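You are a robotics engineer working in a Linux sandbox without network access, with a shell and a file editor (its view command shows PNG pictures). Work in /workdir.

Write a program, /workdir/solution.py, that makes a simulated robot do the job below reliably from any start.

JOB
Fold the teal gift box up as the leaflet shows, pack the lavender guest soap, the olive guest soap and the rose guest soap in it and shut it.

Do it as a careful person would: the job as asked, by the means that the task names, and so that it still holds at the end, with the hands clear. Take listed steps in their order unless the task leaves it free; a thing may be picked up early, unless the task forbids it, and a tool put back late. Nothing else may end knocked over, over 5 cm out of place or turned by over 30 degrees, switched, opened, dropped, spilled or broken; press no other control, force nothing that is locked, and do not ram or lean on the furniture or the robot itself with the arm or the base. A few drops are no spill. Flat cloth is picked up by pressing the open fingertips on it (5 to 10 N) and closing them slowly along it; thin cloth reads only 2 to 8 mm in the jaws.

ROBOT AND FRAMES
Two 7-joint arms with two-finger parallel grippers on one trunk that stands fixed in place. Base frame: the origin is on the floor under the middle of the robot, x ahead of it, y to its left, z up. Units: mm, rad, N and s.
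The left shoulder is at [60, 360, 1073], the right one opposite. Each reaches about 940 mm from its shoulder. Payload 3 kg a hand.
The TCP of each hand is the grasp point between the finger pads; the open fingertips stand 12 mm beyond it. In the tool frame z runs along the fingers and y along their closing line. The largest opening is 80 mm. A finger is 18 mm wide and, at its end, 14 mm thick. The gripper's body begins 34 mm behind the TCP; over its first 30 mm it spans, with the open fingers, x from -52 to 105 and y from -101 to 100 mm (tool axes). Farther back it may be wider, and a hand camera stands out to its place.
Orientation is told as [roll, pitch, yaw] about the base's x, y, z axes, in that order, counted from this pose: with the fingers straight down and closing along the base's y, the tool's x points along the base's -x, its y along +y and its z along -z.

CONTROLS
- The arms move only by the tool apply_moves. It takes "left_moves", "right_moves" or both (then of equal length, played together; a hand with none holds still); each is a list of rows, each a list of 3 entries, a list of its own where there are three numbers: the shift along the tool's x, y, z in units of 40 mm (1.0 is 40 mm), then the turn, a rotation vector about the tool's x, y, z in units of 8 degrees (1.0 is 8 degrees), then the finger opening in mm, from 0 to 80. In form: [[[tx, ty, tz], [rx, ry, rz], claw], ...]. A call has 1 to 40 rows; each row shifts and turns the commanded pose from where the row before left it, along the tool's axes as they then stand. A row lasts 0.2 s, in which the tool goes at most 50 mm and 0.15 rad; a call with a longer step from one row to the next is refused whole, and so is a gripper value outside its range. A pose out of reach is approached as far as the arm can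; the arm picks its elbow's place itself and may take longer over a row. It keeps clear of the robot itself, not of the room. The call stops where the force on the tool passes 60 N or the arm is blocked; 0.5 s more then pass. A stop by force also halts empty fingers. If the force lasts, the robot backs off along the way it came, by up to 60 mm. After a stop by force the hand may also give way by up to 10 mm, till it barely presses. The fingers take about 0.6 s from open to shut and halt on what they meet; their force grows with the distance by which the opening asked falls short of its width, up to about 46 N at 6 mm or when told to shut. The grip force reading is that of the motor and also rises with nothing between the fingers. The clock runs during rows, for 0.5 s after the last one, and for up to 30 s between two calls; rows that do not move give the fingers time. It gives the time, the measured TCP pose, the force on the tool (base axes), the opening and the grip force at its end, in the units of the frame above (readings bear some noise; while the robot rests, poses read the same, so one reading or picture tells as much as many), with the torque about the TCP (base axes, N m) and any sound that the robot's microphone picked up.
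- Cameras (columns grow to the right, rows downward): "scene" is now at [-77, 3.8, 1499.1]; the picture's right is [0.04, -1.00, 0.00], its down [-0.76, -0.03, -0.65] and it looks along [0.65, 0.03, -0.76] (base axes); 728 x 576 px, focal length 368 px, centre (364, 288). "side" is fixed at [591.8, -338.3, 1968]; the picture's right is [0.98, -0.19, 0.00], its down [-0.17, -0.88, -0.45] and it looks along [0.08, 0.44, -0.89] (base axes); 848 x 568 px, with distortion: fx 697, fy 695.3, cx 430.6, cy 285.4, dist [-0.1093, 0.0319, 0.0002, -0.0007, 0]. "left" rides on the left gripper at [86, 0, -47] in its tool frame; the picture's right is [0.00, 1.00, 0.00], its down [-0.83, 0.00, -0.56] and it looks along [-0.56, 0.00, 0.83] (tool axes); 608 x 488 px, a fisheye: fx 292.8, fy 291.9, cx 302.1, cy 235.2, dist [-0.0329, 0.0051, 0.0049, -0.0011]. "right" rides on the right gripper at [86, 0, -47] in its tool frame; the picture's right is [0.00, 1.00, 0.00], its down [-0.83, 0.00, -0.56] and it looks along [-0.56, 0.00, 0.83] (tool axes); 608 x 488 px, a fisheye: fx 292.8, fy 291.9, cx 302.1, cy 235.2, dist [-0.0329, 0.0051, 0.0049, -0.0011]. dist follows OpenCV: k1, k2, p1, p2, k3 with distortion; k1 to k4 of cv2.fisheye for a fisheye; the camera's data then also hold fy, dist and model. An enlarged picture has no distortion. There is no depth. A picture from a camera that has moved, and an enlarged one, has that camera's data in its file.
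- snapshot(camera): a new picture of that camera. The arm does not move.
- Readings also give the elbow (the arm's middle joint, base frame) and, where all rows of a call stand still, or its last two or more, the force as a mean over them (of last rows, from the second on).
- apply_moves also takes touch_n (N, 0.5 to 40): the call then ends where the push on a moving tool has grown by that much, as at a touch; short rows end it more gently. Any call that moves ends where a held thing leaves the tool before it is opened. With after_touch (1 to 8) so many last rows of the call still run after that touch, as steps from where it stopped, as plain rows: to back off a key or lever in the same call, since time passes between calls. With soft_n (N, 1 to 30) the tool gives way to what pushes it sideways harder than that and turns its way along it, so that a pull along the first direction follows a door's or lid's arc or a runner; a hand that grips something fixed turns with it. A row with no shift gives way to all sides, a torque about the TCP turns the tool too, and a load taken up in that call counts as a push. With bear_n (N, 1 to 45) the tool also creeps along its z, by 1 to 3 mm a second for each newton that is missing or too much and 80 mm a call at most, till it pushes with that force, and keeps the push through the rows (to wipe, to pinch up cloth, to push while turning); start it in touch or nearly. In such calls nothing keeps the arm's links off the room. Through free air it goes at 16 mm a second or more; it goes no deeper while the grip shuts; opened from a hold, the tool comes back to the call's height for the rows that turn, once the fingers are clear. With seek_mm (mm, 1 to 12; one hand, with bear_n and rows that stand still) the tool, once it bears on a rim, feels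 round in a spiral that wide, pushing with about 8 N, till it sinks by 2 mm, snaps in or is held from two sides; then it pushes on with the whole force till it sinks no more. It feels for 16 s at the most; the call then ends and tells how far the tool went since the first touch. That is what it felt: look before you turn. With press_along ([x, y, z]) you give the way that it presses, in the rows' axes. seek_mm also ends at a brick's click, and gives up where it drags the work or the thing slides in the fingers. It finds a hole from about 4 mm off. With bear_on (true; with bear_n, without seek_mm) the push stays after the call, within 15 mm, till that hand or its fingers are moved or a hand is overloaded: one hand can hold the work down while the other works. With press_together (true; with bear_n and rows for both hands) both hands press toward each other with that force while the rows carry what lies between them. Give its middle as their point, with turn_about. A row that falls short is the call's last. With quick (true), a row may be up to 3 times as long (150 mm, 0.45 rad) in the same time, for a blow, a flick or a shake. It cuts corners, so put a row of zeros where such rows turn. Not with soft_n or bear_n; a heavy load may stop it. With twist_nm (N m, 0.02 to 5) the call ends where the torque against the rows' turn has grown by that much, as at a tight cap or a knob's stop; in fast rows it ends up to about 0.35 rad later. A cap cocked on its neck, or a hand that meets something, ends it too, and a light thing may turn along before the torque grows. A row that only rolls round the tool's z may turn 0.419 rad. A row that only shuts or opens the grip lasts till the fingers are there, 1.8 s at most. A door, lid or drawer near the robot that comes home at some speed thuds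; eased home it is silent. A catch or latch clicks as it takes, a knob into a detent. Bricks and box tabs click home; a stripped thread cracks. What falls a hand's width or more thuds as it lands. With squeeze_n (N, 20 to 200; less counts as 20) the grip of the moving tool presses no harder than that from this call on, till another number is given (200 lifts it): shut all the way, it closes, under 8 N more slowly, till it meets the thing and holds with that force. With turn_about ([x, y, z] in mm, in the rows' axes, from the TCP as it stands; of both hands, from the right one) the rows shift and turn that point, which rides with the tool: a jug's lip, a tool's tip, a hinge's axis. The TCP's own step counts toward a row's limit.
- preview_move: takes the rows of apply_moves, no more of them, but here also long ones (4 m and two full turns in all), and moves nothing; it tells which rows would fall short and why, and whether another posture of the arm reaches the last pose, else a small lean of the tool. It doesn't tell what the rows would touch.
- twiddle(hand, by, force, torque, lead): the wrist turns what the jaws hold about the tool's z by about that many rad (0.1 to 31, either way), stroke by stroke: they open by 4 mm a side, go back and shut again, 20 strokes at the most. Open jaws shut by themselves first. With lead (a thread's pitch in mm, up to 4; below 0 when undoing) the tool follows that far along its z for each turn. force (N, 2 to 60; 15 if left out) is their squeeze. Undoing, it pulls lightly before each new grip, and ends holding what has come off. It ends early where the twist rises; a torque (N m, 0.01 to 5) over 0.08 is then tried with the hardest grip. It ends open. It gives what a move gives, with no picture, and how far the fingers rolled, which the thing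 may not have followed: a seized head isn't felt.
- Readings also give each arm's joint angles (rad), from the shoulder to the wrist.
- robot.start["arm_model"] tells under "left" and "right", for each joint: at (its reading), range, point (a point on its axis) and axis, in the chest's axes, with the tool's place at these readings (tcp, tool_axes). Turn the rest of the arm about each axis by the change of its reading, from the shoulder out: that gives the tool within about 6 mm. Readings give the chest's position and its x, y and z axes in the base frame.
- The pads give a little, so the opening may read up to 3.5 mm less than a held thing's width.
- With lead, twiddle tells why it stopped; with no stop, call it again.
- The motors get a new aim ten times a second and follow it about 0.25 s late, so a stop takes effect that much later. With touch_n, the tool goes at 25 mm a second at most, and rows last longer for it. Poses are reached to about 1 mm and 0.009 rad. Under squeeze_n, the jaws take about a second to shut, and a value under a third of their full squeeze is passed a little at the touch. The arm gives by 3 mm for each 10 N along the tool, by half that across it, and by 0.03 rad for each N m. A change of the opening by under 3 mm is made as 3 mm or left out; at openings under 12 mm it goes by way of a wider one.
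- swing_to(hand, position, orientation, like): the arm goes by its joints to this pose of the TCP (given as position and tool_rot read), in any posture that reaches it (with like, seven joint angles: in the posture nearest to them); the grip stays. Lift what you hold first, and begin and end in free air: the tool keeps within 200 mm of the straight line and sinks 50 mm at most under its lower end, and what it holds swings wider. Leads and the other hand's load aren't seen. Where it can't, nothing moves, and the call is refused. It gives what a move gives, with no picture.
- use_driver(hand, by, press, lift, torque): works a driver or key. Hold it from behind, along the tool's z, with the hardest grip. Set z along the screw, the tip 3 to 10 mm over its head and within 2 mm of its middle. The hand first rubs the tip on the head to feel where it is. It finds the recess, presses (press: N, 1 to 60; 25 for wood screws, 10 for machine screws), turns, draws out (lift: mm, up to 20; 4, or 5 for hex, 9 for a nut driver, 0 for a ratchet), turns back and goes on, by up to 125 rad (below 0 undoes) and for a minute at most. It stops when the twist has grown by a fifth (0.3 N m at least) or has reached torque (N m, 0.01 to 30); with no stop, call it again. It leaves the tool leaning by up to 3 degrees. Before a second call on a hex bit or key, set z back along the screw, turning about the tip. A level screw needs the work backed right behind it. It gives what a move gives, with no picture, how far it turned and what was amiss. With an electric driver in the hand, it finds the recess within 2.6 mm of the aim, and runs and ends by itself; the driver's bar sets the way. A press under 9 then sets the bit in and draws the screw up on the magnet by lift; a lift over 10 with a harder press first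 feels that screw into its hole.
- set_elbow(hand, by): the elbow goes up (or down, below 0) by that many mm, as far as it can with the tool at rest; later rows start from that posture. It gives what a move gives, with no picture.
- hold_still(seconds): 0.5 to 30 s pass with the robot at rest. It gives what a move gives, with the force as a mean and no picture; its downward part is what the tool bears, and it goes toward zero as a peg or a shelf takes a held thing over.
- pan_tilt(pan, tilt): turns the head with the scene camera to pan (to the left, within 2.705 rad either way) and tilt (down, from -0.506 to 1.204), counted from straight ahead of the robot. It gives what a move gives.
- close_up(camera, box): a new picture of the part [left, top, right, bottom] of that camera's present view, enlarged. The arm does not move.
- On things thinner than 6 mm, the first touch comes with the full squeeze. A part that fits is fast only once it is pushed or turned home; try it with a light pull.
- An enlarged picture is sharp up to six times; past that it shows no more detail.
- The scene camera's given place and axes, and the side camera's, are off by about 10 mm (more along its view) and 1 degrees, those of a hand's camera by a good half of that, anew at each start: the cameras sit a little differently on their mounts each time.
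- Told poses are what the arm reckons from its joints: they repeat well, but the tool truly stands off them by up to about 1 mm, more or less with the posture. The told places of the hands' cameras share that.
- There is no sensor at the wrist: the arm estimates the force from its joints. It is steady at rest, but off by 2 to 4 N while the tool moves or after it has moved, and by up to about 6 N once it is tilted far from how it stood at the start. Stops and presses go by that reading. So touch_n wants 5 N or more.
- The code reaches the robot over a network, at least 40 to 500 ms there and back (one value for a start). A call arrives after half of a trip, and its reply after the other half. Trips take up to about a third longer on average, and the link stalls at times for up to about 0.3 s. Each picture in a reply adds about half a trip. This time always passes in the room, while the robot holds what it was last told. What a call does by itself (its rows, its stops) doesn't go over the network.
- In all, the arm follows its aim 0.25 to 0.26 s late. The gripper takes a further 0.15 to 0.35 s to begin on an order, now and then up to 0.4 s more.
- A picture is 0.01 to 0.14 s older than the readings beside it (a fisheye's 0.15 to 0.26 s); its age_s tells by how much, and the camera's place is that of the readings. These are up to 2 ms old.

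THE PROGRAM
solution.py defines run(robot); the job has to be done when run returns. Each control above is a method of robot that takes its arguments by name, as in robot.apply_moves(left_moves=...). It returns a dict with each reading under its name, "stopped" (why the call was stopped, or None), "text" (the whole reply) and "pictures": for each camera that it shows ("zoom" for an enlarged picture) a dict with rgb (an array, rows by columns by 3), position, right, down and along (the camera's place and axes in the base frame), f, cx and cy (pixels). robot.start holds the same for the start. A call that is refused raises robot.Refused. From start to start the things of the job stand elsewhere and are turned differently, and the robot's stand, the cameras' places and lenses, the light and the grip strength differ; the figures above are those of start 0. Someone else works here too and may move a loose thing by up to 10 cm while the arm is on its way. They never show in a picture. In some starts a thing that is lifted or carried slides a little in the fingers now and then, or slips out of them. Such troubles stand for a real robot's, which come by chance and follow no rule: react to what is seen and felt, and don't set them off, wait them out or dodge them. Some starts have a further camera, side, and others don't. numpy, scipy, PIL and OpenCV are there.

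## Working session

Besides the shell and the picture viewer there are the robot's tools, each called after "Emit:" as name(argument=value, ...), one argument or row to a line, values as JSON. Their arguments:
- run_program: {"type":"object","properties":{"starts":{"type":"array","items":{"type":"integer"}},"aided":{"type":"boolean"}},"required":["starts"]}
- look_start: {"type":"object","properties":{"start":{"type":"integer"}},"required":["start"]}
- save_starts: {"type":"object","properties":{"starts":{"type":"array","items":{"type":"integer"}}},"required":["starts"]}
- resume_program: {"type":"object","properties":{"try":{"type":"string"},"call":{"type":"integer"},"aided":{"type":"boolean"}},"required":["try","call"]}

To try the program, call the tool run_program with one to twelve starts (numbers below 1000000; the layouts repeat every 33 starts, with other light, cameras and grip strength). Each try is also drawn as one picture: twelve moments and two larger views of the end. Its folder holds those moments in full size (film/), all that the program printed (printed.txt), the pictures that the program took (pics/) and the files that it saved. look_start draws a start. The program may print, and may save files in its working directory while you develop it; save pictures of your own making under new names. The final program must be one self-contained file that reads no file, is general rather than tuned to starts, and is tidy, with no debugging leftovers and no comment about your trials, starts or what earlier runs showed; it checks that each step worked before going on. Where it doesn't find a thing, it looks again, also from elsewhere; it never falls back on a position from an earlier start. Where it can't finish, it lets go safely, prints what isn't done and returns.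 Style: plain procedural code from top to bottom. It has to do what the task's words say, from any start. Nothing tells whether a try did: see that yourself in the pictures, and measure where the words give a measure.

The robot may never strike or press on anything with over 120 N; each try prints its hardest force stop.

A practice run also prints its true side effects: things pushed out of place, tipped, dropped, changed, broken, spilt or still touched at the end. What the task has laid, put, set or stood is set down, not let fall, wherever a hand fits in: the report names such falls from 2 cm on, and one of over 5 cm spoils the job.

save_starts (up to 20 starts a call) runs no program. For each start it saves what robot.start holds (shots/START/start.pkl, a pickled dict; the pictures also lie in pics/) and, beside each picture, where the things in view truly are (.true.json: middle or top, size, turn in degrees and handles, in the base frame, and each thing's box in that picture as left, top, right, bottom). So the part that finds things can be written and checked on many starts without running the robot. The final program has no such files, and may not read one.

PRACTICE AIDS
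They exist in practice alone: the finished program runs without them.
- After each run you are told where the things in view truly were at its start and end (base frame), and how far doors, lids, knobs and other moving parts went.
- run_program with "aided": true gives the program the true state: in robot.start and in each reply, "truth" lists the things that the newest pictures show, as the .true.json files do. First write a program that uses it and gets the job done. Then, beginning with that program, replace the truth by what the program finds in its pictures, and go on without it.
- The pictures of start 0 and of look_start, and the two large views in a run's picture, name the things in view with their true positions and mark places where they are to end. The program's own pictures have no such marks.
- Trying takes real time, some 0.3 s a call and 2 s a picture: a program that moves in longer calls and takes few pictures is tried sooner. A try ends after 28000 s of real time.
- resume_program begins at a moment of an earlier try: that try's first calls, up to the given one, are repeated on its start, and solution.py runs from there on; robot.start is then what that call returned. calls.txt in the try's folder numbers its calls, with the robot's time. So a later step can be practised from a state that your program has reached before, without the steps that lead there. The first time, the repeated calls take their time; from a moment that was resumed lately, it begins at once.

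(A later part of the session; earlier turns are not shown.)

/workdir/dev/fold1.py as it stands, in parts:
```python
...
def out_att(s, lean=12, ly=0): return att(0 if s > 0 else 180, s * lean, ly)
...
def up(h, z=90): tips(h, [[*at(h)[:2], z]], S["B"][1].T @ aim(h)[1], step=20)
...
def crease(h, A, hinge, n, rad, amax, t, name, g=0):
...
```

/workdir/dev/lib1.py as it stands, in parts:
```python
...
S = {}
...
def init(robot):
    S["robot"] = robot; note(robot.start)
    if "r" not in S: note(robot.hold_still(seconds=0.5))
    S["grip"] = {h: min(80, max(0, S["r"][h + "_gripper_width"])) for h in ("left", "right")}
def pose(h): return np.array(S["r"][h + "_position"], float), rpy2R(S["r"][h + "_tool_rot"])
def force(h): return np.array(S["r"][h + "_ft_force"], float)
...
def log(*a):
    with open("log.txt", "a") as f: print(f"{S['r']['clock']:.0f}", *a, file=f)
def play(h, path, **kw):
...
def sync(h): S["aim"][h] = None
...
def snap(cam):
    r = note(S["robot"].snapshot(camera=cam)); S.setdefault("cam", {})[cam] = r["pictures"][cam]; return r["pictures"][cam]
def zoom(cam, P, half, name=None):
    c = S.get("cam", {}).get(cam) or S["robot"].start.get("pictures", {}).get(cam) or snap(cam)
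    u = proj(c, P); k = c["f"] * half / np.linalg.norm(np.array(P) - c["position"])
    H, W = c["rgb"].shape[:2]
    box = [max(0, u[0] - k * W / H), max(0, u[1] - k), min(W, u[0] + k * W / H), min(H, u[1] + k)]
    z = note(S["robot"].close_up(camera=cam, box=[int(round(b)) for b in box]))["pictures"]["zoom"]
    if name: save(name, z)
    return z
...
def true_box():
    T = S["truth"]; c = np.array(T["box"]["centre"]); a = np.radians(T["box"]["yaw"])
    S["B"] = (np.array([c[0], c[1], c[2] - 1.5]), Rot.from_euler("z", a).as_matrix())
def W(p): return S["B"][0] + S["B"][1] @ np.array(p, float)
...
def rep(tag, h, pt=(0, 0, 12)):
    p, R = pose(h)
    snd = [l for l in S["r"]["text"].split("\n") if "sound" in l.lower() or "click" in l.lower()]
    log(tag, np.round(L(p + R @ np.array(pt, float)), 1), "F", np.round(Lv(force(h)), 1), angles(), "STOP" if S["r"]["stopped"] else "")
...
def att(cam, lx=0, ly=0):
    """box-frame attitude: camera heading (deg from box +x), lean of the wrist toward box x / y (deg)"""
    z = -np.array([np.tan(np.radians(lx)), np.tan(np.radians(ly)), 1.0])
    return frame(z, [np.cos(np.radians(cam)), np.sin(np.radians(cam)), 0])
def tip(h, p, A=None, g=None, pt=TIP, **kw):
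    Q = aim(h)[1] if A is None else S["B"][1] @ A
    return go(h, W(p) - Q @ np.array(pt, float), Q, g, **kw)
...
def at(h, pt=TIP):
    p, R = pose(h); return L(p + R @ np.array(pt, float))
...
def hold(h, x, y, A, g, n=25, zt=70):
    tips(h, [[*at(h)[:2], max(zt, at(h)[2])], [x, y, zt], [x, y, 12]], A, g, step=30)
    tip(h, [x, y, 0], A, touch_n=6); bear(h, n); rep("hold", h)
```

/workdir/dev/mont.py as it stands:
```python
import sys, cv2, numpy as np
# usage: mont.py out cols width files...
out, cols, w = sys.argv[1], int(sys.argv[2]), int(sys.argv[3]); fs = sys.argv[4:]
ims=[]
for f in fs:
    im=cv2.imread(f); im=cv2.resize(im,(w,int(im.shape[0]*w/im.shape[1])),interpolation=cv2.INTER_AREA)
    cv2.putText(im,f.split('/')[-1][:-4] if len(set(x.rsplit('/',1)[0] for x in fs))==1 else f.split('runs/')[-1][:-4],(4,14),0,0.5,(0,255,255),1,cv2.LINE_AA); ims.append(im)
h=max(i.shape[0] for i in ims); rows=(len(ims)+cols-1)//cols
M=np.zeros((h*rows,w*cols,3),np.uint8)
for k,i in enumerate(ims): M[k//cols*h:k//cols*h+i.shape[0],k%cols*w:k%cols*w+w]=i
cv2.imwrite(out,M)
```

View /workdir/pics/a.png

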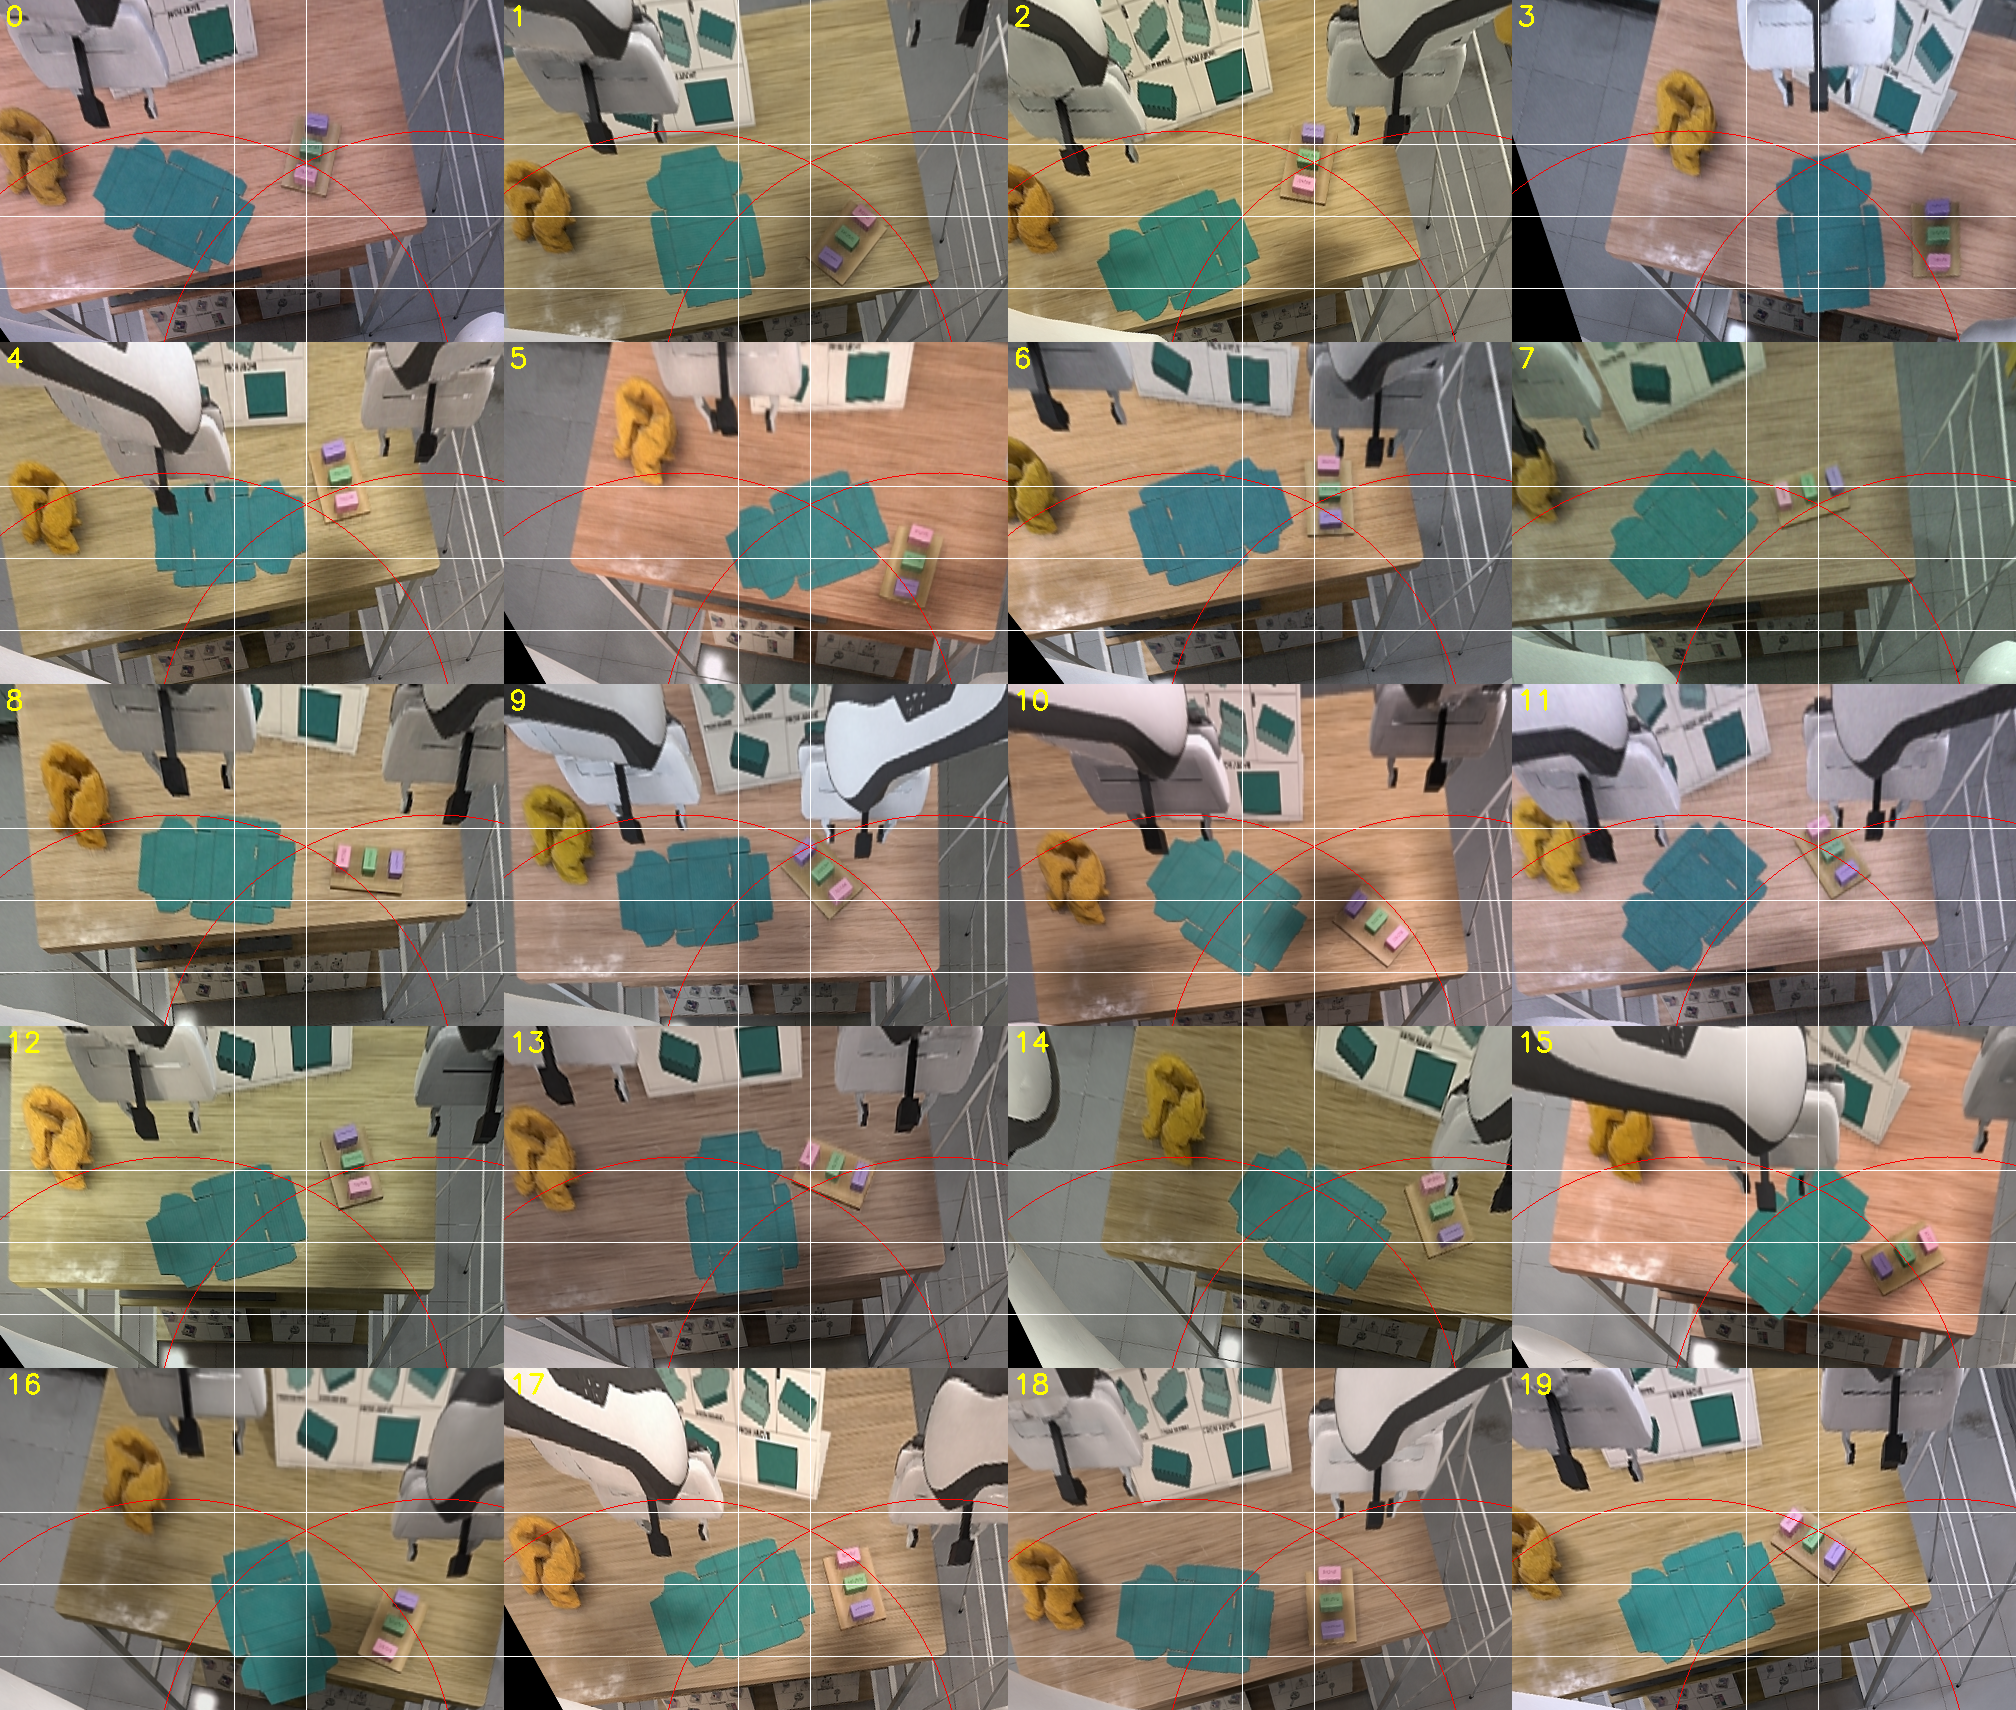

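```bash
cd /workdir/dev; cat > e12.py <<'E'
def drag(h, shift, turn, tag, step=8):
    p, R = pose(h); c0, B0 = S["B"]; q0 = at(h)
    N = int(max(np.linalg.norm(shift) / step, abs(turn) / 4, 1)) + 1
    path = [(p + np.array([*shift, 0]) * k / N, Rot.from_euler("z", turn * k / N, degrees=True).as_matrix() @ R, 80) for k in range(1, N + 1)]
    sync(h); play(h, path); true_box()
    log(tag, shift, turn, "slip", at(h) - q0, "turned", np.degrees(Rot.from_matrix(S["B"][1] @ B0.T).as_rotvec()[2]).round(), "F", force(h), "M", S["r"][h + "_moment"][2])
def run(robot):
    init(robot); true_box(); h = "left"
    s = 1 if W([1, 0, 0])[0] < W([0, 0, 0])[0] else -1
    A = max((att(0), att(180)), key=lambda A: (S["B"][1] @ A)[:, 0] @ [-1, 1, 0])
    for name, (x, y) in (("floor", (0, 0)), ("side", (s * 120, 0))):
        hold(h, x, y, A, 80, 20, 100)
        drag(h, (0, 50), 0, name); drag(h, (-40, 0), 0, name); drag(h, (40, 0), 0, name, 2); drag(h, (0, 0), -20, name); drag(h, (0, 0), 20, name)
        up(h)
E
cat lib1.py fold1.py e12.py > ../solution.py
```

```text
(no output)
```

Emit:
run_program(
  starts=[1,2,10,17,18],
  aided=true,
)

```text
start 1: the program ran to its end; ended at 48 s after 18 calls; force stops 0; side effects: none; picture: runs/020_start1/film.png
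truly, at the start (base frame, mm): teal gift box middle [531.0, 290.0, 748.0], turned -78.0 degrees; lavender guest soap middle [476.0, -48.0, 767.0], turned -125.0 degrees; teal gift box inside top [532.0, 291.0, 749.0], turned -78.0 degrees; olive guest soap middle [533.0, -92.0, 767.0], turned -128.0 degrees; rose guest soap middle [589.0, -136.0, 767.0], turned -131.0 degrees; hand towel middle [634.0, -366.0, 1179.0], its own corners [[516.0, -393.0, 1051.0], [751.0, -354.0, 1053.0], [745.0, -332.0, 1061.0], [517.0, -382.0, 1062.0]], 6% lying open; teal gift box front wall middle [447.0, 272.0, 748.0], turned to -0.0 degrees (shut 90.0, open 0.0); teal gift box wall top middle [420.0, 266.0, 748.0], turned to -0.0 degrees (shut 90.0, open 0.0); teal gift box left side middle [505.0, 408.0, 748.0], turned to 0.0 degrees (shut 90.0, open 0.0); teal gift box left front ear middle [419.0, 389.0, 748.0], turned to -0.0 degrees (shut 90.0, open 0.0); teal gift box inner wall middle [394.0, 260.0, 748.0], turned to -0.0 degrees (shut 90.0, open 0.0); teal gift box back wall middle [614.0, 309.0, 748.0], turned to -0.0 degrees (shut 90.0, open 0.0); teal gift box left back ear middle [588.0, 426.0, 748.0], turned to 0.0 degrees (shut 90.0, open 0.0); teal gift box right side middle [556.0, 172.0, 748.0], turned to 0.0 degrees (shut 90.0, open 0.0); teal gift box right front ear middle [471.0, 154.0, 748.0], turned to -0.0 degrees (shut 90.0, open 0.0); teal gift box right back ear middle [639.0, 191.0, 748.0], turned to 0.0 degrees (shut 90.0, open 0.0)
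truly, at the end (base frame, mm): teal gift box middle [536.0, 390.0, 748.0], turned -79.0 degrees; lavender guest soap middle [476.0, -48.0, 767.0], turned -125.0 degrees; teal gift box inside top [538.0, 390.0, 749.0], turned -79.0 degrees; olive guest soap middle [533.0, -92.0, 767.0], turned -128.0 degrees; rose guest soap middle [589.0, -136.0, 767.0], turned -131.0 degrees; teal gift box left side middle [513.0, 508.0, 748.0], turned to -0.0 degrees (shut 90.0, open 0.0); teal gift box left back ear middle [596.0, 524.0, 748.0], turned to 0.1 degrees (shut 90.0, open 0.0); teal gift box left front ear middle [427.0, 491.0, 748.0], turned to 0.2 degrees (shut 90.0, open 0.0); teal gift box back wall middle [620.0, 406.0, 748.0], turned to 0.0 degrees (shut 90.0, open 0.0); teal gift box front wall middle [452.0, 373.0, 748.0], turned to 0.0 degrees (shut 90.0, open 0.0); teal gift box wall top middle [425.0, 368.0, 748.0], turned to -0.0 degrees (shut 90.0, open 0.0); teal gift box left lid wing middle [681.0, 530.0, 748.0], turned to 0.0 degrees (shut 90.0, open 0.0); hand towel middle [634.0, -366.0, 1179.0], its own corners [[516.0, -393.0, 1051.0], [751.0, -354.0, 1053.0], [745.0, -332.0, 1061.0], [517.0, -382.0, 1062.0]], 6% lying open; teal gift box inner wall middle [399.0, 363.0, 748.0], turned to -0.0 degrees (shut 90.0, open 0.0); teal gift box lid middle [699.0, 422.0, 748.0], turned to 0.0 degrees (shut 90.0, open 0.0); small yellow t-shirt middle [600.0, 723.0, 776.0], its own corners (two of the hem, then the upper outer ends) [[550.0, 697.0, 748.0], [550.0, 761.0, 748.0], [563.0, 813.0, 747.0], [647.0, 715.0, 747.0]], the middle of its top edge [578.0, 771.0, 779.0], 21% lying open
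truly, parts that move: teal gift box front wall turns from 90 (shut) to 0 (open) degrees: -0 at the start, -0 to -0 on the way, 0 at the end; teal gift box wall top turns from 90 (shut) to 0 (open) degrees: -0 at the start, -0 to -0 on the way, -0 at the end; teal gift box left side turns from 90 (shut) to 0 (open) degrees: 0 at the start, 0 to 0 on the way, -0 at the end; teal gift box left front ear turns from 90 (shut) to 0 (open) degrees: -0 at the start, -0 to 0.2 on the way, 0.2 at the end; teal gift box inner wall turns from 90 (shut) to 0 (open) degrees: -0 at the start, -0 to -0 on the way, -0 at the end; teal gift box back wall turns from 90 (shut) to 0 (open) degrees: -0 at the start, -0 to -0 on the way, 0 at the end; teal gift box left back ear turns from 90 (shut) to 0 (open) degrees: 0 at the start, 0 to 0.1 on the way, 0.1 at the end; teal gift box right side turns from 90 (shut) to 0 (open) degrees: 0 at the start, 0 to 0 on the way, 0 at the end

start 2: the program ran to its end; ended at 37 s after 18 calls; force stops 2, the hardest at 134 N; side effects: none; picture: runs/020_start2/film.png
truly, at the start (base frame, mm): teal gift box middle [520.0, 352.0, 737.0], turned 23.0 degrees; lavender guest soap middle [825.0, 20.0, 756.0], turned 83.0 degrees; teal gift box inside top [519.0, 354.0, 738.0], turned 23.0 degrees; olive guest soap middle [755.0, 32.0, 756.0], turned 80.0 degrees; rose guest soap middle [684.0, 44.0, 756.0], turned 77.0 degrees; teal gift box back wall middle [486.0, 431.0, 737.0], turned to -0.0 degrees (shut 90.0, open 0.0); teal gift box lid middle [454.0, 505.0, 737.0], turned to -0.0 degrees (shut 90.0, open 0.0); teal gift box right back ear middle [597.0, 478.0, 737.0], turned to 0.0 degrees (shut 90.0, open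 0.0); teal gift box right side middle [631.0, 399.0, 737.0], turned to 0.0 degrees (shut 90.0, open 0.0); teal gift box left back ear middle [375.0, 383.0, 737.0], turned to 0.0 degrees (shut 90.0, open 0.0); teal gift box left side middle [409.0, 305.0, 737.0], turned to 0.0 degrees (shut 90.0, open 0.0); hand towel middle [694.0, -288.0, 1168.0], its own corners [[577.0, -320.0, 1040.0], [810.0, -271.0, 1042.0], [803.0, -249.0, 1050.0], [577.0, -309.0, 1051.0]], 6% lying open; teal gift box front wall middle [553.0, 273.0, 737.0], turned to -0.0 degrees (shut 90.0, open 0.0); teal gift box right lid wing middle [554.0, 550.0, 737.0], turned to 0.0 degrees (shut 90.0, open 0.0); teal gift box left lid wing middle [352.0, 464.0, 737.0], turned to 0.0 degrees (shut 90.0, open 0.0); teal gift box wall top middle [564.0, 248.0, 737.0], turned to -0.0 degrees (shut 90.0, open 0.0)
truly, at the end (base frame, mm): teal gift box middle [500.0, 389.0, 737.0], turned 21.0 degrees; lavender guest soap middle [825.0, 20.0, 756.0], turned 83.0 degrees; teal gift box inside top [499.0, 391.0, 738.0], turned 21.0 degrees; olive guest soap middle [755.0, 32.0, 756.0], turned 80.0 degrees; rose guest soap middle [684.0, 44.0, 756.0], turned 77.0 degrees; teal gift box left side middle [387.0, 346.0, 737.0], turned to -0.0 degrees (shut 90.0, open 0.0); teal gift box left back ear middle [357.0, 425.0, 737.0], turned to 0.0 degrees (shut 90.0, open 0.0); teal gift box left front ear middle [419.0, 264.0, 737.0], turned to 0.1 degrees (shut 90.0, open 0.0); teal gift box back wall middle [469.0, 469.0, 737.0], turned to -0.0 degrees (shut 90.0, open 0.0); teal gift box left lid wing middle [336.0, 507.0, 737.0], turned to 0.0 degrees (shut 90.0, open 0.0); teal gift box front wall middle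 [531.0, 309.0, 737.0], turned to 0.0 degrees (shut 90.0, open 0.0); teal gift box wall top middle [541.0, 284.0, 737.0], turned to 0.0 degrees (shut 90.0, open 0.0); teal gift box lid middle [440.0, 544.0, 737.0], turned to 0.0 degrees (shut 90.0, open 0.0); teal gift box inner wall middle [550.0, 259.0, 737.0], turned to 0.0 degrees (shut 90.0, open 0.0); teal gift box right side middle [612.0, 433.0, 737.0], turned to 0.0 degrees (shut 90.0, open 0.0); teal gift box right back ear middle [581.0, 512.0, 737.0], turned to 0.0 degrees (shut 90.0, open 0.0)
truly, parts that move: teal gift box back wall turns from 90 (shut) to 0 (open) degrees: -0 at the start, -0 to -0 on the way, -0 at the end; teal gift box lid turns from 90 (shut) to 0 (open) degrees: -0 at the start, -0 to -0 on the way, 0 at the end; teal gift box right back ear turns from 90 (shut) to 0 (open) degrees: 0 at the start, 0 to 0 on the way, 0 at the end; teal gift box right side turns from 90 (shut) to 0 (open) degrees: 0 at the start, 0 to 0 on the way, 0 at the end; teal gift box left back ear turns from 90 (shut) to 0 (open) degrees: 0 at the start, 0 to 0.1 on the way, 0 at the end; teal gift box left side turns from 90 (shut) to 0 (open) degrees: 0 at the start, 0 to 0.1 on the way, -0 at the end; teal gift box front wall turns from 90 (shut) to 0 (open) degrees: -0 at the start, -0 to -0 on the way, 0 at the end; teal gift box right lid wing turns from 90 (shut) to 0 (open) degrees: 0 at the start, 0 to 0 on the way, 0 at the end

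start 10: the program ran to its end; ended at 45 s after 18 calls; force stops 0; side effects: none; picture: runs/020_start10/film.png
truly, at the start (base frame, mm): teal gift box middle [583.0, 199.0, 743.0], turned -34.0 degrees; lavender guest soap middle [587.0, -118.0, 762.0], turned 143.0 degrees; teal gift box inside top [584.0, 200.0, 744.0], turned -34.0 degrees; olive guest soap middle [540.0, -173.0, 762.0], turned 140.0 degrees; rose guest soap middle [493.0, -228.0, 762.0], turned 137.0 degrees; soap drying board middle [540.0, -173.0, 746.0], turned 140.0 degrees; teal gift box left side middle [482.0, 265.0, 743.0], turned to 0.0 degrees (shut 90.0, open 0.0); teal gift box left front ear middle [434.0, 192.0, 743.0], turned to -0.0 degrees (shut 90.0, open 0.0); hand towel middle [604.0, -461.0, 1174.0], its own corners [[485.0, -479.0, 1046.0], [723.0, -458.0, 1048.0], [718.0, -436.0, 1056.0], [487.0, -468.0, 1057.0]], 6% lying open; teal gift box front wall middle [536.0, 127.0, 743.0], turned to -0.0 degrees (shut 90.0, open 0.0); teal gift box left back ear middle [530.0, 336.0, 743.0], turned to 0.0 degrees (shut 90.0, open 0.0); teal gift box wall top middle [521.0, 104.0, 743.0], turned to -0.0 degrees (shut 90.0, open 0.0); teal gift box inner wall middle [506.0, 82.0, 743.0], turned to -0.0 degrees (shut 90.0, open 0.0); teal gift box back wall middle [630.0, 270.0, 743.0], turned to -0.0 degrees (shut 90.0, open 0.0); teal gift box right front ear middle [635.0, 59.0, 743.0], turned to -0.0 degrees (shut 90.0, open 0.0); teal gift box left lid wing middle [585.0, 400.0, 743.0], turned to 0.0 degrees (shut 90.0, open 0.0)
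truly, at the end (base frame, mm): teal gift box middle [587.0, 290.0, 743.0], turned -34.0 degrees; lavender guest soap middle [587.0, -118.0, 762.0], turned 143.0 degrees; teal gift box inside top [587.0, 291.0, 744.0], turned -34.0 degrees; olive guest soap middle [540.0, -173.0, 762.0], turned 140.0 degrees; rose guest soap middle [493.0, -228.0, 762.0], turned 137.0 degrees; teal gift box left side middle [486.0, 357.0, 743.0], turned to 0.0 degrees (shut 90.0, open 0.0); teal gift box left back ear middle [534.0, 428.0, 743.0], turned to 0.1 degrees (shut 90.0, open 0.0); teal gift box left front ear middle [438.0, 284.0, 743.0], turned to 0.1 degrees (shut 90.0, open 0.0); teal gift box back wall middle [634.0, 361.0, 743.0], turned to -0.0 degrees (shut 90.0, open 0.0); teal gift box front wall middle [539.0, 218.0, 743.0], turned to 0.0 degrees (shut 90.0, open 0.0); teal gift box wall top middle [524.0, 196.0, 743.0], turned to -0.0 degrees (shut 90.0, open 0.0); teal gift box left lid wing middle [589.0, 491.0, 743.0], turned to 0.0 degrees (shut 90.0, open 0.0); teal gift box inner wall middle [509.0, 173.0, 743.0], turned to -0.0 degrees (shut 90.0, open 0.0); teal gift box lid middle [679.0, 428.0, 743.0], turned to 0.0 degrees (shut 90.0, open 0.0); teal gift box right side middle [687.0, 223.0, 743.0], turned to 0.0 degrees (shut 90.0, open 0.0); soap drying board middle [540.0, -173.0, 746.0], turned 140.0 degrees
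truly, parts that move: teal gift box left side turns from 90 (shut) to 0 (open) degrees: 0 at the start, 0 to 0 on the way, 0 at the end; teal gift box left front ear turns from 90 (shut) to 0 (open) degrees: -0 at the start, -0 to 0.1 on the way, 0.1 at the end; teal gift box front wall turns from 90 (shut) to 0 (open) degrees: -0 at the start, -0 to -0 on the way, 0 at the end; teal gift box left back ear turns from 90 (shut) to 0 (open) degrees: 0 at the start, 0 to 0.1 on the way, 0.1 at the end; teal gift box wall top turns from 90 (shut) to 0 (open) degrees: -0 at the start, -0 to -0 on the way, -0 at the end; teal gift box inner wall turns from 90 (shut) to 0 (open) degrees: -0 at the start, -0 to -0 on the way, -0 at the end; teal gift box back wall turns from 90 (shut) to 0 (open) degrees: -0 at the start, -0 to -0 on the way, -0 at the end; teal gift box right front ear turns from 90 (shut) to 0 (open) degrees: -0 at the start, -0 to -0 on the way, 0 at the end

start 17: the program ran to its end; ended at 37 s after 18 calls; force stops 1, the hardest at 75 N; side effects: none; picture: runs/020_start17/film.png
truly, at the start (base frame, mm): teal gift box middle [552.0, 159.0, 736.0], turned 18.0 degrees; lavender guest soap middle [504.0, -148.0, 755.0], turned -73.0 degrees; teal gift box inside top [552.0, 161.0, 737.0], turned 18.0 degrees; olive guest soap middle [574.0, -131.0, 755.0], turned -76.0 degrees; rose guest soap middle [644.0, -114.0, 755.0], turned -79.0 degrees; teal gift box back wall middle [527.0, 241.0, 736.0], turned to -0.0 degrees (shut 90.0, open 0.0); teal gift box lid middle [502.0, 318.0, 736.0], turned to -0.0 degrees (shut 90.0, open 0.0); teal gift box left back ear middle [412.0, 204.0, 736.0], turned to 0.0 degrees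 (shut 90.0, open 0.0); teal gift box left lid wing middle [397.0, 287.0, 736.0], turned to 0.0 degrees (shut 90.0, open 0.0); teal gift box left side middle [437.0, 123.0, 736.0], turned to 0.0 degrees (shut 90.0, open 0.0); hand towel middle [587.0, -412.0, 1167.0], its own corners [[468.0, -430.0, 1039.0], [706.0, -409.0, 1041.0], [701.0, -386.0, 1049.0], [470.0, -419.0, 1050.0]], 6% lying open; teal gift box lid flap middle [479.0, 390.0, 736.0], turned to 0.0 degrees (shut 90.0, open 0.0); teal gift box right back ear middle [642.0, 277.0, 736.0], turned to 0.0 degrees (shut 90.0, open 0.0); teal gift box right lid wing middle [606.0, 353.0, 736.0], turned to 0.0 degrees (shut 90.0, open 0.0); teal gift box front wall middle [578.0, 77.0, 736.0], turned to -0.0 degrees (shut 90.0, open 0.0); teal gift box right side middle [667.0, 195.0, 736.0], turned to 0.0 degrees (shut 90.0, open 0.0)
truly, at the end (base frame, mm): teal gift box middle [541.0, 178.0, 736.0], turned 16.0 degrees; lavender guest soap middle [504.0, -148.0, 755.0], turned -73.0 degrees; teal gift box inside top [540.0, 179.0, 737.0], turned 16.0 degrees; olive guest soap middle [574.0, -131.0, 755.0], turned -76.0 degrees; rose guest soap middle [644.0, -114.0, 755.0], turned -79.0 degrees; teal gift box left side middle [425.0, 144.0, 736.0], turned to 0.0 degrees (shut 90.0, open 0.0); teal gift box left back ear middle [401.0, 226.0, 736.0], turned to -0.0 degrees (shut 90.0, open 0.0); teal gift box left front ear middle [450.0, 60.0, 736.0], turned to 0.1 degrees (shut 90.0, open 0.0); teal gift box left lid wing middle [388.0, 309.0, 736.0], turned to 0.1 degrees (shut 90.0, open 0.0); teal gift box back wall middle [517.0, 260.0, 736.0], turned to 0.0 degrees (shut 90.0, open 0.0); teal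 gift box front wall middle [565.0, 95.0, 736.0], turned to 0.0 degrees (shut 90.0, open 0.0); teal gift box lid middle [494.0, 337.0, 736.0], turned to -0.0 degrees (shut 90.0, open 0.0); teal gift box wall top middle [572.0, 69.0, 736.0], turned to 0.0 degrees (shut 90.0, open 0.0); teal gift box inner wall middle [580.0, 43.0, 736.0], turned to 0.0 degrees (shut 90.0, open 0.0); teal gift box lid flap middle [473.0, 410.0, 736.0], turned to 0.0 degrees (shut 90.0, open 0.0); teal gift box right side middle [657.0, 212.0, 736.0], turned to 0.0 degrees (shut 90.0, open 0.0)
truly, parts that move: teal gift box back wall turns from 90 (shut) to 0 (open) degrees: -0 at the start, -0 to -0 on the way, 0 at the end; teal gift box lid turns from 90 (shut) to 0 (open) degrees: -0 at the start, -0 to -0 on the way, -0 at the end; teal gift box left back ear turns from 90 (shut) to 0 (open) degrees: 0 at the start, 0 to 0.1 on the way, -0 at the end; teal gift box left lid wing turns from 90 (shut) to 0 (open) degrees: 0 at the start, 0 to 0.1 on the way, 0.1 at the end; teal gift box left side turns from 90 (shut) to 0 (open) degrees: 0 at the start, 0 to 0.1 on the way, 0 at the end; teal gift box lid flap turns from 90 (shut) to 0 (open) degrees: 0 at the start, 0 to 0 on the way, 0 at the end; teal gift box right back ear turns from 90 (shut) to 0 (open) degrees: 0 at the start, 0 to 0.1 on the way, 0.1 at the end; teal gift box right lid wing turns from 90 (shut) to 0 (open) degrees: 0 at the start, 0 to 0 on the way, 0 at the end

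start 18: the program ran to its end; ended at 38 s after 18 calls; force stops 0; side effects: none; picture: runs/020_start18/film.png
truly, at the start (base frame, mm): teal gift box middle [519.0, 292.0, 750.0], turned -7.0 degrees; lavender guest soap middle [468.0, -38.0, 769.0], turned -84.0 degrees; teal gift box inside top [520.0, 294.0, 751.0], turned -7.0 degrees; olive guest soap middle [540.0, -35.0, 769.0], turned -87.0 degrees; rose guest soap middle [612.0, -31.0, 769.0], turned -90.0 degrees; soap drying board middle [540.0, -35.0, 753.0], turned -87.0 degrees; teal gift box back wall middle [530.0, 378.0, 750.0], turned to -0.0 degrees (shut 90.0, open 0.0); teal gift box lid middle [540.0, 458.0, 750.0], turned to -0.0 degrees (shut 90.0, open 0.0); teal gift box right back ear middle [649.0, 362.0, 750.0], turned to 0.0 degrees (shut 90.0, open 0.0); teal gift box right lid wing middle [649.0, 447.0, 750.0], turned to 0.0 degrees (shut 90.0, open 0.0); teal gift box lid flap middle [549.0, 533.0, 750.0], turned to 0.0 degrees (shut 90.0, open 0.0); teal gift box right side middle [639.0, 278.0, 750.0], turned to 0.0 degrees (shut 90.0, open 0.0); teal gift box left lid wing middle [431.0, 474.0, 750.0], turned to 0.0 degrees (shut 90.0, open 0.0); teal gift box left back ear middle [410.0, 392.0, 750.0], turned to 0.0 degrees (shut 90.0, open 0.0); teal gift box left side middle [400.0, 307.0, 750.0], turned to 0.0 degrees (shut 90.0, open 0.0); teal gift box front wall middle [509.0, 207.0, 750.0], turned to -0.0 degrees (shut 90.0, open 0.0)
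truly, at the end (base frame, mm): teal gift box middle [524.0, 390.0, 750.0], turned -8.0 degrees; lavender guest soap middle [468.0, -38.0, 769.0], turned -84.0 degrees; teal gift box inside top [524.0, 392.0, 751.0], turned -8.0 degrees; olive guest soap middle [540.0, -35.0, 769.0], turned -87.0 degrees; rose guest soap middle [612.0, -31.0, 769.0], turned -90.0 degrees; teal gift box left side middle [404.0, 408.0, 750.0], turned to -0.0 degrees (shut 90.0, open 0.0); teal gift box left back ear middle [417.0, 492.0, 750.0], turned to 0.2 degrees (shut 90.0, open 0.0); teal gift box left front ear middle [391.0, 322.0, 750.0], turned to 0.1 degrees (shut 90.0, open 0.0); teal gift box back wall middle [536.0, 475.0, 750.0], turned to -0.0 degrees (shut 90.0, open 0.0); teal gift box front wall middle [511.0, 306.0, 750.0], turned to 0.0 degrees (shut 90.0, open 0.0); teal gift box wall top middle [507.0, 278.0, 750.0], turned to -0.0 degrees (shut 90.0, open 0.0); teal gift box left lid wing middle [440.0, 574.0, 750.0], turned to 0.0 degrees (shut 90.0, open 0.0); teal gift box inner wall middle [503.0, 252.0, 750.0], turned to -0.0 degrees (shut 90.0, open 0.0); teal gift box lid middle [548.0, 555.0, 750.0], turned to 0.0 degrees (shut 90.0, open 0.0); soap drying board middle [540.0, -35.0, 753.0], turned -87.0 degrees; teal gift box right side middle [643.0, 373.0, 750.0], turned to 0.0 degrees (shut 90.0, open 0.0)
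truly, parts that move: teal gift box back wall turns from 90 (shut) to 0 (open) degrees: -0 at the start, -0 to -0 on the way, -0 at the end; teal gift box lid turns from 90 (shut) to 0 (open) degrees: -0 at the start, -0 to -0 on the way, 0 at the end; teal gift box right back ear turns from 90 (shut) to 0 (open) degrees: 0 at the start, 0 to 0 on the way, 0 at the end; teal gift box right lid wing turns from 90 (shut) to 0 (open) degrees: 0 at the start, 0 to 0 on the way, 0 at the end; teal gift box lid flap turns from 90 (shut) to 0 (open) degrees: 0 at the start, 0 to 0 on the way, 0 at the end; teal gift box right side turns from 90 (shut) to 0 (open) degrees: 0 at the start, 0 to 0 on the way, 0 at the end; teal gift box left lid wing turns from 90 (shut) to 0 (open) degrees: 0 at the start, 0 to 0 on the way, 0 at the end; teal gift box left back ear turns from 90 (shut) to 0 (open) degrees: 0 at the start, 0 to 0.2 on the way, 0.2 at the end
```

```bash
cd /workdir; for d in runs/020_*; do echo $d; grep -v hold $d/log.txt | cut -c1-160; done
```

```text
runs/020_start1
11 floor (0, 50) 0 slip [-0.7 -1.9 -0.3] turned 0.0 F [ 0.7 -4.3 21.9] M 0.15
14 floor (-40, 0) 0 slip [-0.3  0.6  0.4] turned 0.0 F [ 3.5 -0.8 20.1] M 0.04
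19 floor (40, 0) 0 slip [-0.4 -0.2 -0.2] turned 0.0 F [-5.1 -1.  22.2] M 0.07
21 floor (0, 0) -20 slip [ 0.1  0.4 -0. ] turned -14.0 F [-0.1  0.1 20.6] M 0.35
23 floor (0, 0) 20 slip [ 0.9 -0.9  0. ] turned 13.0 F [ 0.   0.3 18.8] M -0.13
25   short [-1.2 -2.2 -9.1]
34 side (0, 50) 0 slip [0.5 0.  0.2] turned 0.0 F [ 0.  -3.5 19.6] M 0.02
36 side (-40, 0) 0 slip [-0.5  0.2 -0.2] turned 0.0 F [ 5.  -1.7 19.3] M 0.0
42 side (40, 0) 0 slip [ 0.8 -0.5 -0. ] turned 0.0 F [-4.2  0.8 19.8] M -0.19
44 side (0, 0) -20 slip [-0.5  1.9  0. ] turned -19.0 F [ 1.  -0.6 18.7] M 0.4
46 side (0, 0) 20 slip [ 0.5 -0.8  0. ] turned 19.0 F [-1.5 -0.2 19. ] M -0.29
48   short [ 0.3 -3.6 -9.1]
runs/020_start10
10 floor (0, 50) 0 slip [-2.3  6.7  0.1] turned 0.0 F [-2.  -9.  20.7] M -0.03
12 floor (-40, 0) 0 slip [-2.  -3.1 -0.1] turned 0.0 F [ 8.3 -1.2 18. ] M -0.04
17 floor (40, 0) 0 slip [0.3 2.7 0.1] turned 0.0 F [-7.7 -0.9 20.7] M 0.02
19 floor (0, 0) -20 slip [ 1.9 -1.2  0. ] turned -5.0 F [ 5.9 -4.1 14.8] M 0.28
21 floor (0, 0) 20 slip [-2.5  0.7  0. ] turned 4.0 F [ 0.7  0.3 19.7] M -0.72
23   short [-3.4 -0.3 -9.1]
31 side (0, 50) 0 slip [-0.   5.7 -0.2] turned -1.0 F [ 0.9 -7.3 14.5] M -0.11
34 side (-40, 0) 0 slip [-0.8 -2.1  0.2] turned 1.0 F [ 6.6 -2.1 14.1] M 0.05
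39 side (40, 0) 0 slip [-0.1  1.8  0. ] turned 0.0 F [-6.3 -1.6 17.4] M -0.14
41 side (0, 0) -20 slip [ 3.9 -0.8 -0.1] turned -13.0 F [ 2.1 -3.5 15.3] M 0.19
43 side (0, 0) 20 slip [-1.8 -0.6 -0. ] turned 14.0 F [-1.4 -1.  16.5] M -0.37
45   short [-1.2 -1.9 -7.8]
runs/020_start17
8 floor (0, 50) 0 slip [ 7.3 35.4  0. ] turned 0.0 F [-7.8 -7.9 19.8] M -0.11
10 floor (-40, 0) 0 slip [-13.2   9.2   0.1] turned 0.0 F [ 9.4  4.3 16.9] M -0.42
15 floor (40, 0) 0 slip [11.7 -7.7 -0. ] turned 0.0 F [-15.8  -0.1  21.9] M -0.2
16 floor (0, 0) -20 slip [ 5.  -0.4 -0.1] turned 0.0 F [ 0.  -1.1 17.4] M 0.4
18 floor (0, 0) 20 slip [0.7 0.3 0.1] turned 0.0 F [-0.2  2.6 17.7] M -0.59
20   short [-2.4  1.5 -8.4]
27 side (0, 50) 0 slip [ 5.  33.4  0.1] turned -1.0 F [-8.6 -9.4 16.9] M -0.16
29 side (-40, 0) 0 slip [-12.4   7.9  -0.2] turned -1.0 F [12.   2.3 15. ] M -0.4
31   text: ['stopped in row 9 (left hand): the force on the tool passed its limit at 75 N (the readings are from after the stop); the commanded pose is now the 
31 side (40, 0) 0 slip [ 2.2 -1.6  0.2] turned 0.0 F [-1.2  2.2  4.5] M -0.15
33 side (0, 0) -20 slip [-0.1  0.4  0.1] turned 0.0 F [-0.5  1.4  0.1] M -0.26
35 side (0, 0) 20 slip [ 1.1 -0.8 -0.1] turned 0.0 F [-0.1  0.   1.3] M -0.24
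runs/020_start18
8 floor (0, 50) 0 slip [-3.9  1.   0.1] turned 0.0 F [ 0.6 -3.2 21.5] M 0.2
9 floor (-40, 0) 0 slip [-0.2 -0.   0. ] turned 0.0 F [ 3.6 -0.1 20.9] M -0.02
14 floor (40, 0) 0 slip [ 0.2 -0.3 -0. ] turned 0.0 F [-4.   0.1 19.7] M 0.14
16 floor (0, 0) -20 slip [-0.6  0.2  0.1] turned -17.0 F [ 0.9 -1.7 19. ] M 0.44
18 floor (0, 0) 20 slip [0.9 0.2 0. ] turned 15.0 F [-0.1 -1.4 20.6] M -0.33
19   short [-2.7 -1.  -9.1]
26 side (0, 50) 0 slip [0.3 2.4 0.1] turned 1.0 F [-0.1 -2.4 18.9] M 0.07
28 side (-40, 0) 0 slip [ 0.7  0.1 -0.2] turned 0.0 F [ 1.5 -0.3 15.9] M -0.01
33 side (40, 0) 0 slip [-0.  -0.4  0.3] turned 0.0 F [-3.2  1.7 17.7] M -0.01
35 side (0, 0) -20 slip [-0.8 -0.8 -0.1] turned -20.0 F [ 1.4 -0.5 16. ] M 0.31
36 side (0, 0) 20 slip [-0.2 -1.   0. ] turned 19.0 F [-1.7  0.6 18.6] M -0.1
38   short [-0.7 -0.7 -6.3]
runs/020_start2
8   text: ['stopped in row 6 (left hand): the force on the tool passed its limit at 60 N (the readings are from after the stop); the commanded pose is now the m
8 floor (0, 50) 0 slip [ 1.6 10.   0. ] turned 0.0 F [ 0.7 -0.5  0.4] M -0.03
10 floor (-40, 0) 0 slip [-34.7  15.3   0.2] turned 0.0 F [ 0.9  0.1 -0.2] M -0.02
15 floor (40, 0) 0 slip [ 36.9 -14.1   0.2] turned 0.0 F [ 0.3  0.2 -1. ] M -0.11
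16 floor (0, 0) -20 slip [ 0.3 -0.2  0.1] turned 0.0 F [ 0.6  0.4 -1.1] M 0.02
18 floor (0, 0) 20 slip [ 0.7 -0.1 -0.1] turned 0.0 F [1.1 0.2 0.2] M 0.0
27 side (0, 50) 0 slip [ 2.2 21.1  0.1] turned -1.0 F [-2.6 -9.4 18. ] M -0.02
29 side (-40, 0) 0 slip [-1.4  3.6  0.1] turned -1.0 F [10.6  2.1 15.5] M -0.1
32   text: ['stopped in row 9 (left hand): the force on the tool passed its limit at 134 N (the readings are from after the stop); the commanded pose is now the
32 side (40, 0) 0 slip [ 1.  -1.3  1. ] turned 0.0 F [-0.5  1.4  0.1] M -0.06
33 side (0, 0) -20 slip [ 0.6  0.4 -0.8] turned 0.0 F [ 0.2  0.1 -1.4] M -0.11
35 side (0, 0) 20 slip [-0.6 -0.  -0.1] turned 0.0 F [2.3 0.9 0.2] M -0.17
```

```bash
cd /workdir/dev; grep -n " 41[0-9]\." ../runs/019_start3/calls.txt
cat > e13.py <<'E'
def run(robot):
    init(robot); snap("scene"); true_box(); S["grip"]["right"] = 50
    up("right"); tip("right", [200, 200, 100], att(0), 0); true_box()
    hold("left", -35, 175, out_att(-1, 10), 60, 28, 100); snap("right")
    crease("right", att(0), (45, 222.7), (0, 1), 40, 178, 5, "FL", 0)
    up("left"); tip("left", [-250, 50, 150]); tip("right", [250, 100, 150])
    zoom("scene", W([0, 160, 20]), 110, "z1"); rep("end", "left")
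E
cat lib1.py fold1.py e13.py > ../solution.py
```

```text
155:155 411.1 s apply_moves
156:156 413.0 s apply_moves
157:157 415.4 s apply_moves
158:158 419.1 s apply_moves
```

Emit:
resume_program(
  try="019_start3",
  call=155,
  aided=true,
)

```text
start 3: the program ran to its end; ended at 461 s after 19 calls; force stops 0; side effects: none; picture: runs/021_start3/film.png
truly, at the start (base frame, mm): teal gift box middle [502.0, -53.0, 750.0], turned -85.0 degrees; lavender guest soap middle [589.0, -343.0, 769.0], turned 93.0 degrees; teal gift box inside top [504.0, -53.0, 751.0], turned -85.0 degrees; olive guest soap middle [517.0, -342.0, 769.0], turned 90.0 degrees; rose guest soap middle [445.0, -341.0, 769.0], turned 87.0 degrees; soap drying board middle [517.0, -342.0, 753.0], turned 90.0 degrees; hand towel middle [384.0, -671.0, 1181.0], its own corners [[267.0, -643.0, 1053.0], [495.0, -712.0, 1055.0], [499.0, -689.0, 1063.0], [273.0, -633.0, 1064.0]], 6% lying open; teal gift box front wall middle [417.0, -60.0, 750.0], turned to -0.0 degrees (shut 90.0, open 0.0); teal gift box wall top middle [389.0, -62.0, 750.0], turned to -0.0 degrees (shut 90.0, open 0.0); teal gift box left side middle [493.0, 67.0, 750.0], turned to 0.0 degrees (shut 90.0, open 0.0); teal gift box back wall middle [588.0, -46.0, 750.0], turned to -0.0 degrees (shut 90.0, open 0.0); teal gift box left front ear middle [405.0, 60.0, 750.0], turned to -0.0 degrees (shut 90.0, open 0.0); teal gift box inner wall middle [363.0, -64.0, 750.0], turned to -0.0 degrees (shut 90.0, open 0.0); teal gift box left back ear middle [577.0, 74.0, 750.0], turned to 0.0 degrees (shut 90.0, open 0.0); teal gift box right side middle [512.0, -173.0, 750.0], turned to 0.0 degrees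 (shut 90.0, open 0.0); teal gift box right front ear middle [425.0, -180.0, 750.0], turned to -0.0 degrees (shut 90.0, open 0.0)
truly, at the end (base frame, mm): teal gift box middle [472.0, -1.0, 750.0], turned -93.0 degrees; lavender guest soap middle [589.0, -343.0, 769.0], turned 93.0 degrees; teal gift box inside top [474.0, -1.0, 751.0], turned -93.0 degrees; olive guest soap middle [517.0, -342.0, 769.0], turned 90.0 degrees; rose guest soap middle [445.0, -341.0, 769.0], turned 87.0 degrees; soap drying board middle [517.0, -342.0, 753.0], turned 90.0 degrees; teal gift box left side middle [478.0, 96.0, 774.0], turned to 89.1 degrees (shut 90.0, open 0.0); teal gift box right lid wing middle [636.0, -101.0, 767.0], turned to 98.2 degrees (shut 90.0, open 0.0); teal gift box left back ear middle [535.0, 65.0, 774.0], turned to 88.6 degrees (shut 90.0, open 0.0); teal gift box right back ear middle [526.0, -74.0, 774.0], turned to 91.3 degrees (shut 90.0, open 0.0); teal gift box right side middle [466.0, -98.0, 774.0], turned to 89.1 degrees (shut 90.0, open 0.0); teal gift box left lid wing middle [647.0, 78.0, 767.0], turned to 98.9 degrees (shut 90.0, open 0.0); teal gift box wall top middle [414.0, 2.0, 798.0], turned to 86.5 degrees (shut 90.0, open 0.0); teal gift box back wall middle [558.0, -6.0, 750.0], turned to -0.1 degrees (shut 90.0, open 0.0); teal gift box inner wall middle [418.0, 2.0, 775.0], turned to 92.6 degrees (shut 90.0, open 0.0); teal gift box lid middle [638.0, -11.0, 750.0], turned to 0.0 degrees (shut 90.0, open 0.0)
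truly, parts that move: teal gift box front wall turns from 90 (shut) to 0 (open) degrees: -0 at the start, -0 to -0 on the way, -0 at the end; teal gift box wall top turns from 90 (shut) to 0 (open) degrees: -0 at the start, -0 to 86.5 on the way, 86.5 at the end; teal gift box left side turns from 90 (shut) to 0 (open) degrees: 0 at the start, 0 to 89.1 on the way, 89.1 at the end; teal gift box back wall turns from 90 (shut) to 0 (open) degrees: -0 at the start, -0.1 to -0 on the way, -0.1 at the end; teal gift box left front ear turns from 90 (shut) to 0 (open) degrees: -0 at the start, -0 to -0 on the way, -0 at the end; teal gift box inner wall turns from 90 (shut) to 0 (open) degrees: -0 at the start, -0 to 92.6 on the way, 92.6 at the end; teal gift box left back ear turns from 90 (shut) to 0 (open) degrees: 0 at the start, 0 to 88.6 on the way, 88.6 at the end; teal gift box right side turns from 90 (shut) to 0 (open) degrees: 0 at the start, 0 to 89.1 on the way, 89.1 at the end
```

```bash
cd /workdir; d=$(ls -d runs/* | tail -1); cut -c1-260 $d/log.txt; tail -1 $d/calls.txt; python3 dev/mont.py pics/a.png 1 600 $d/z*.png
```

```text
414   short [  0.8  -0.8 -11.3]
424 hold [-35.2 175.8   4.5] F [-5.8 -9.8 28.9] LS=89 RS=89 LBE=89 RBE=91 IW=93 BW=-0 LID=0 LW=99 RW=98 FL=0 box=[474, -4, 750] -92 t0 
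431 FL table [ 44.9 269.4   0.2] F [-2.5 -3.7  1.7]  STOP
434  edge [ 46.  260.4   2. ] F [-1.  10.1  0.6] WT=86 FL=3 box=[473, -3, 750] -93 t0 
438  arc [ 46.2 246.7  30.8] F [0.7 4.1 0.8] FL=50 
439   short [-1.6 -4.4 -3.6]
439  off [ 44.7 272.3  27.3] F [ 0.3 -3.   1.3] FL=22 
445  over [ 47.7 229.7  34. ] F [-0.3  2.2  0.4] FL=75 box=[472, -1, 750] -94 t0 STOP
453  rest [ 45.  240.8  87.9] F [-1.3 -2.5 -0.3] FL=42 box=[472, -2, 750] -94 t0 
455   short [ -2.8  -0.8 -14. ]
460 end [-249.8   50.6  149.2] F [ 0.5 -1.  -1.3] box=[472, -1, 750] -93 t0 
174 460.9 s close_up
```

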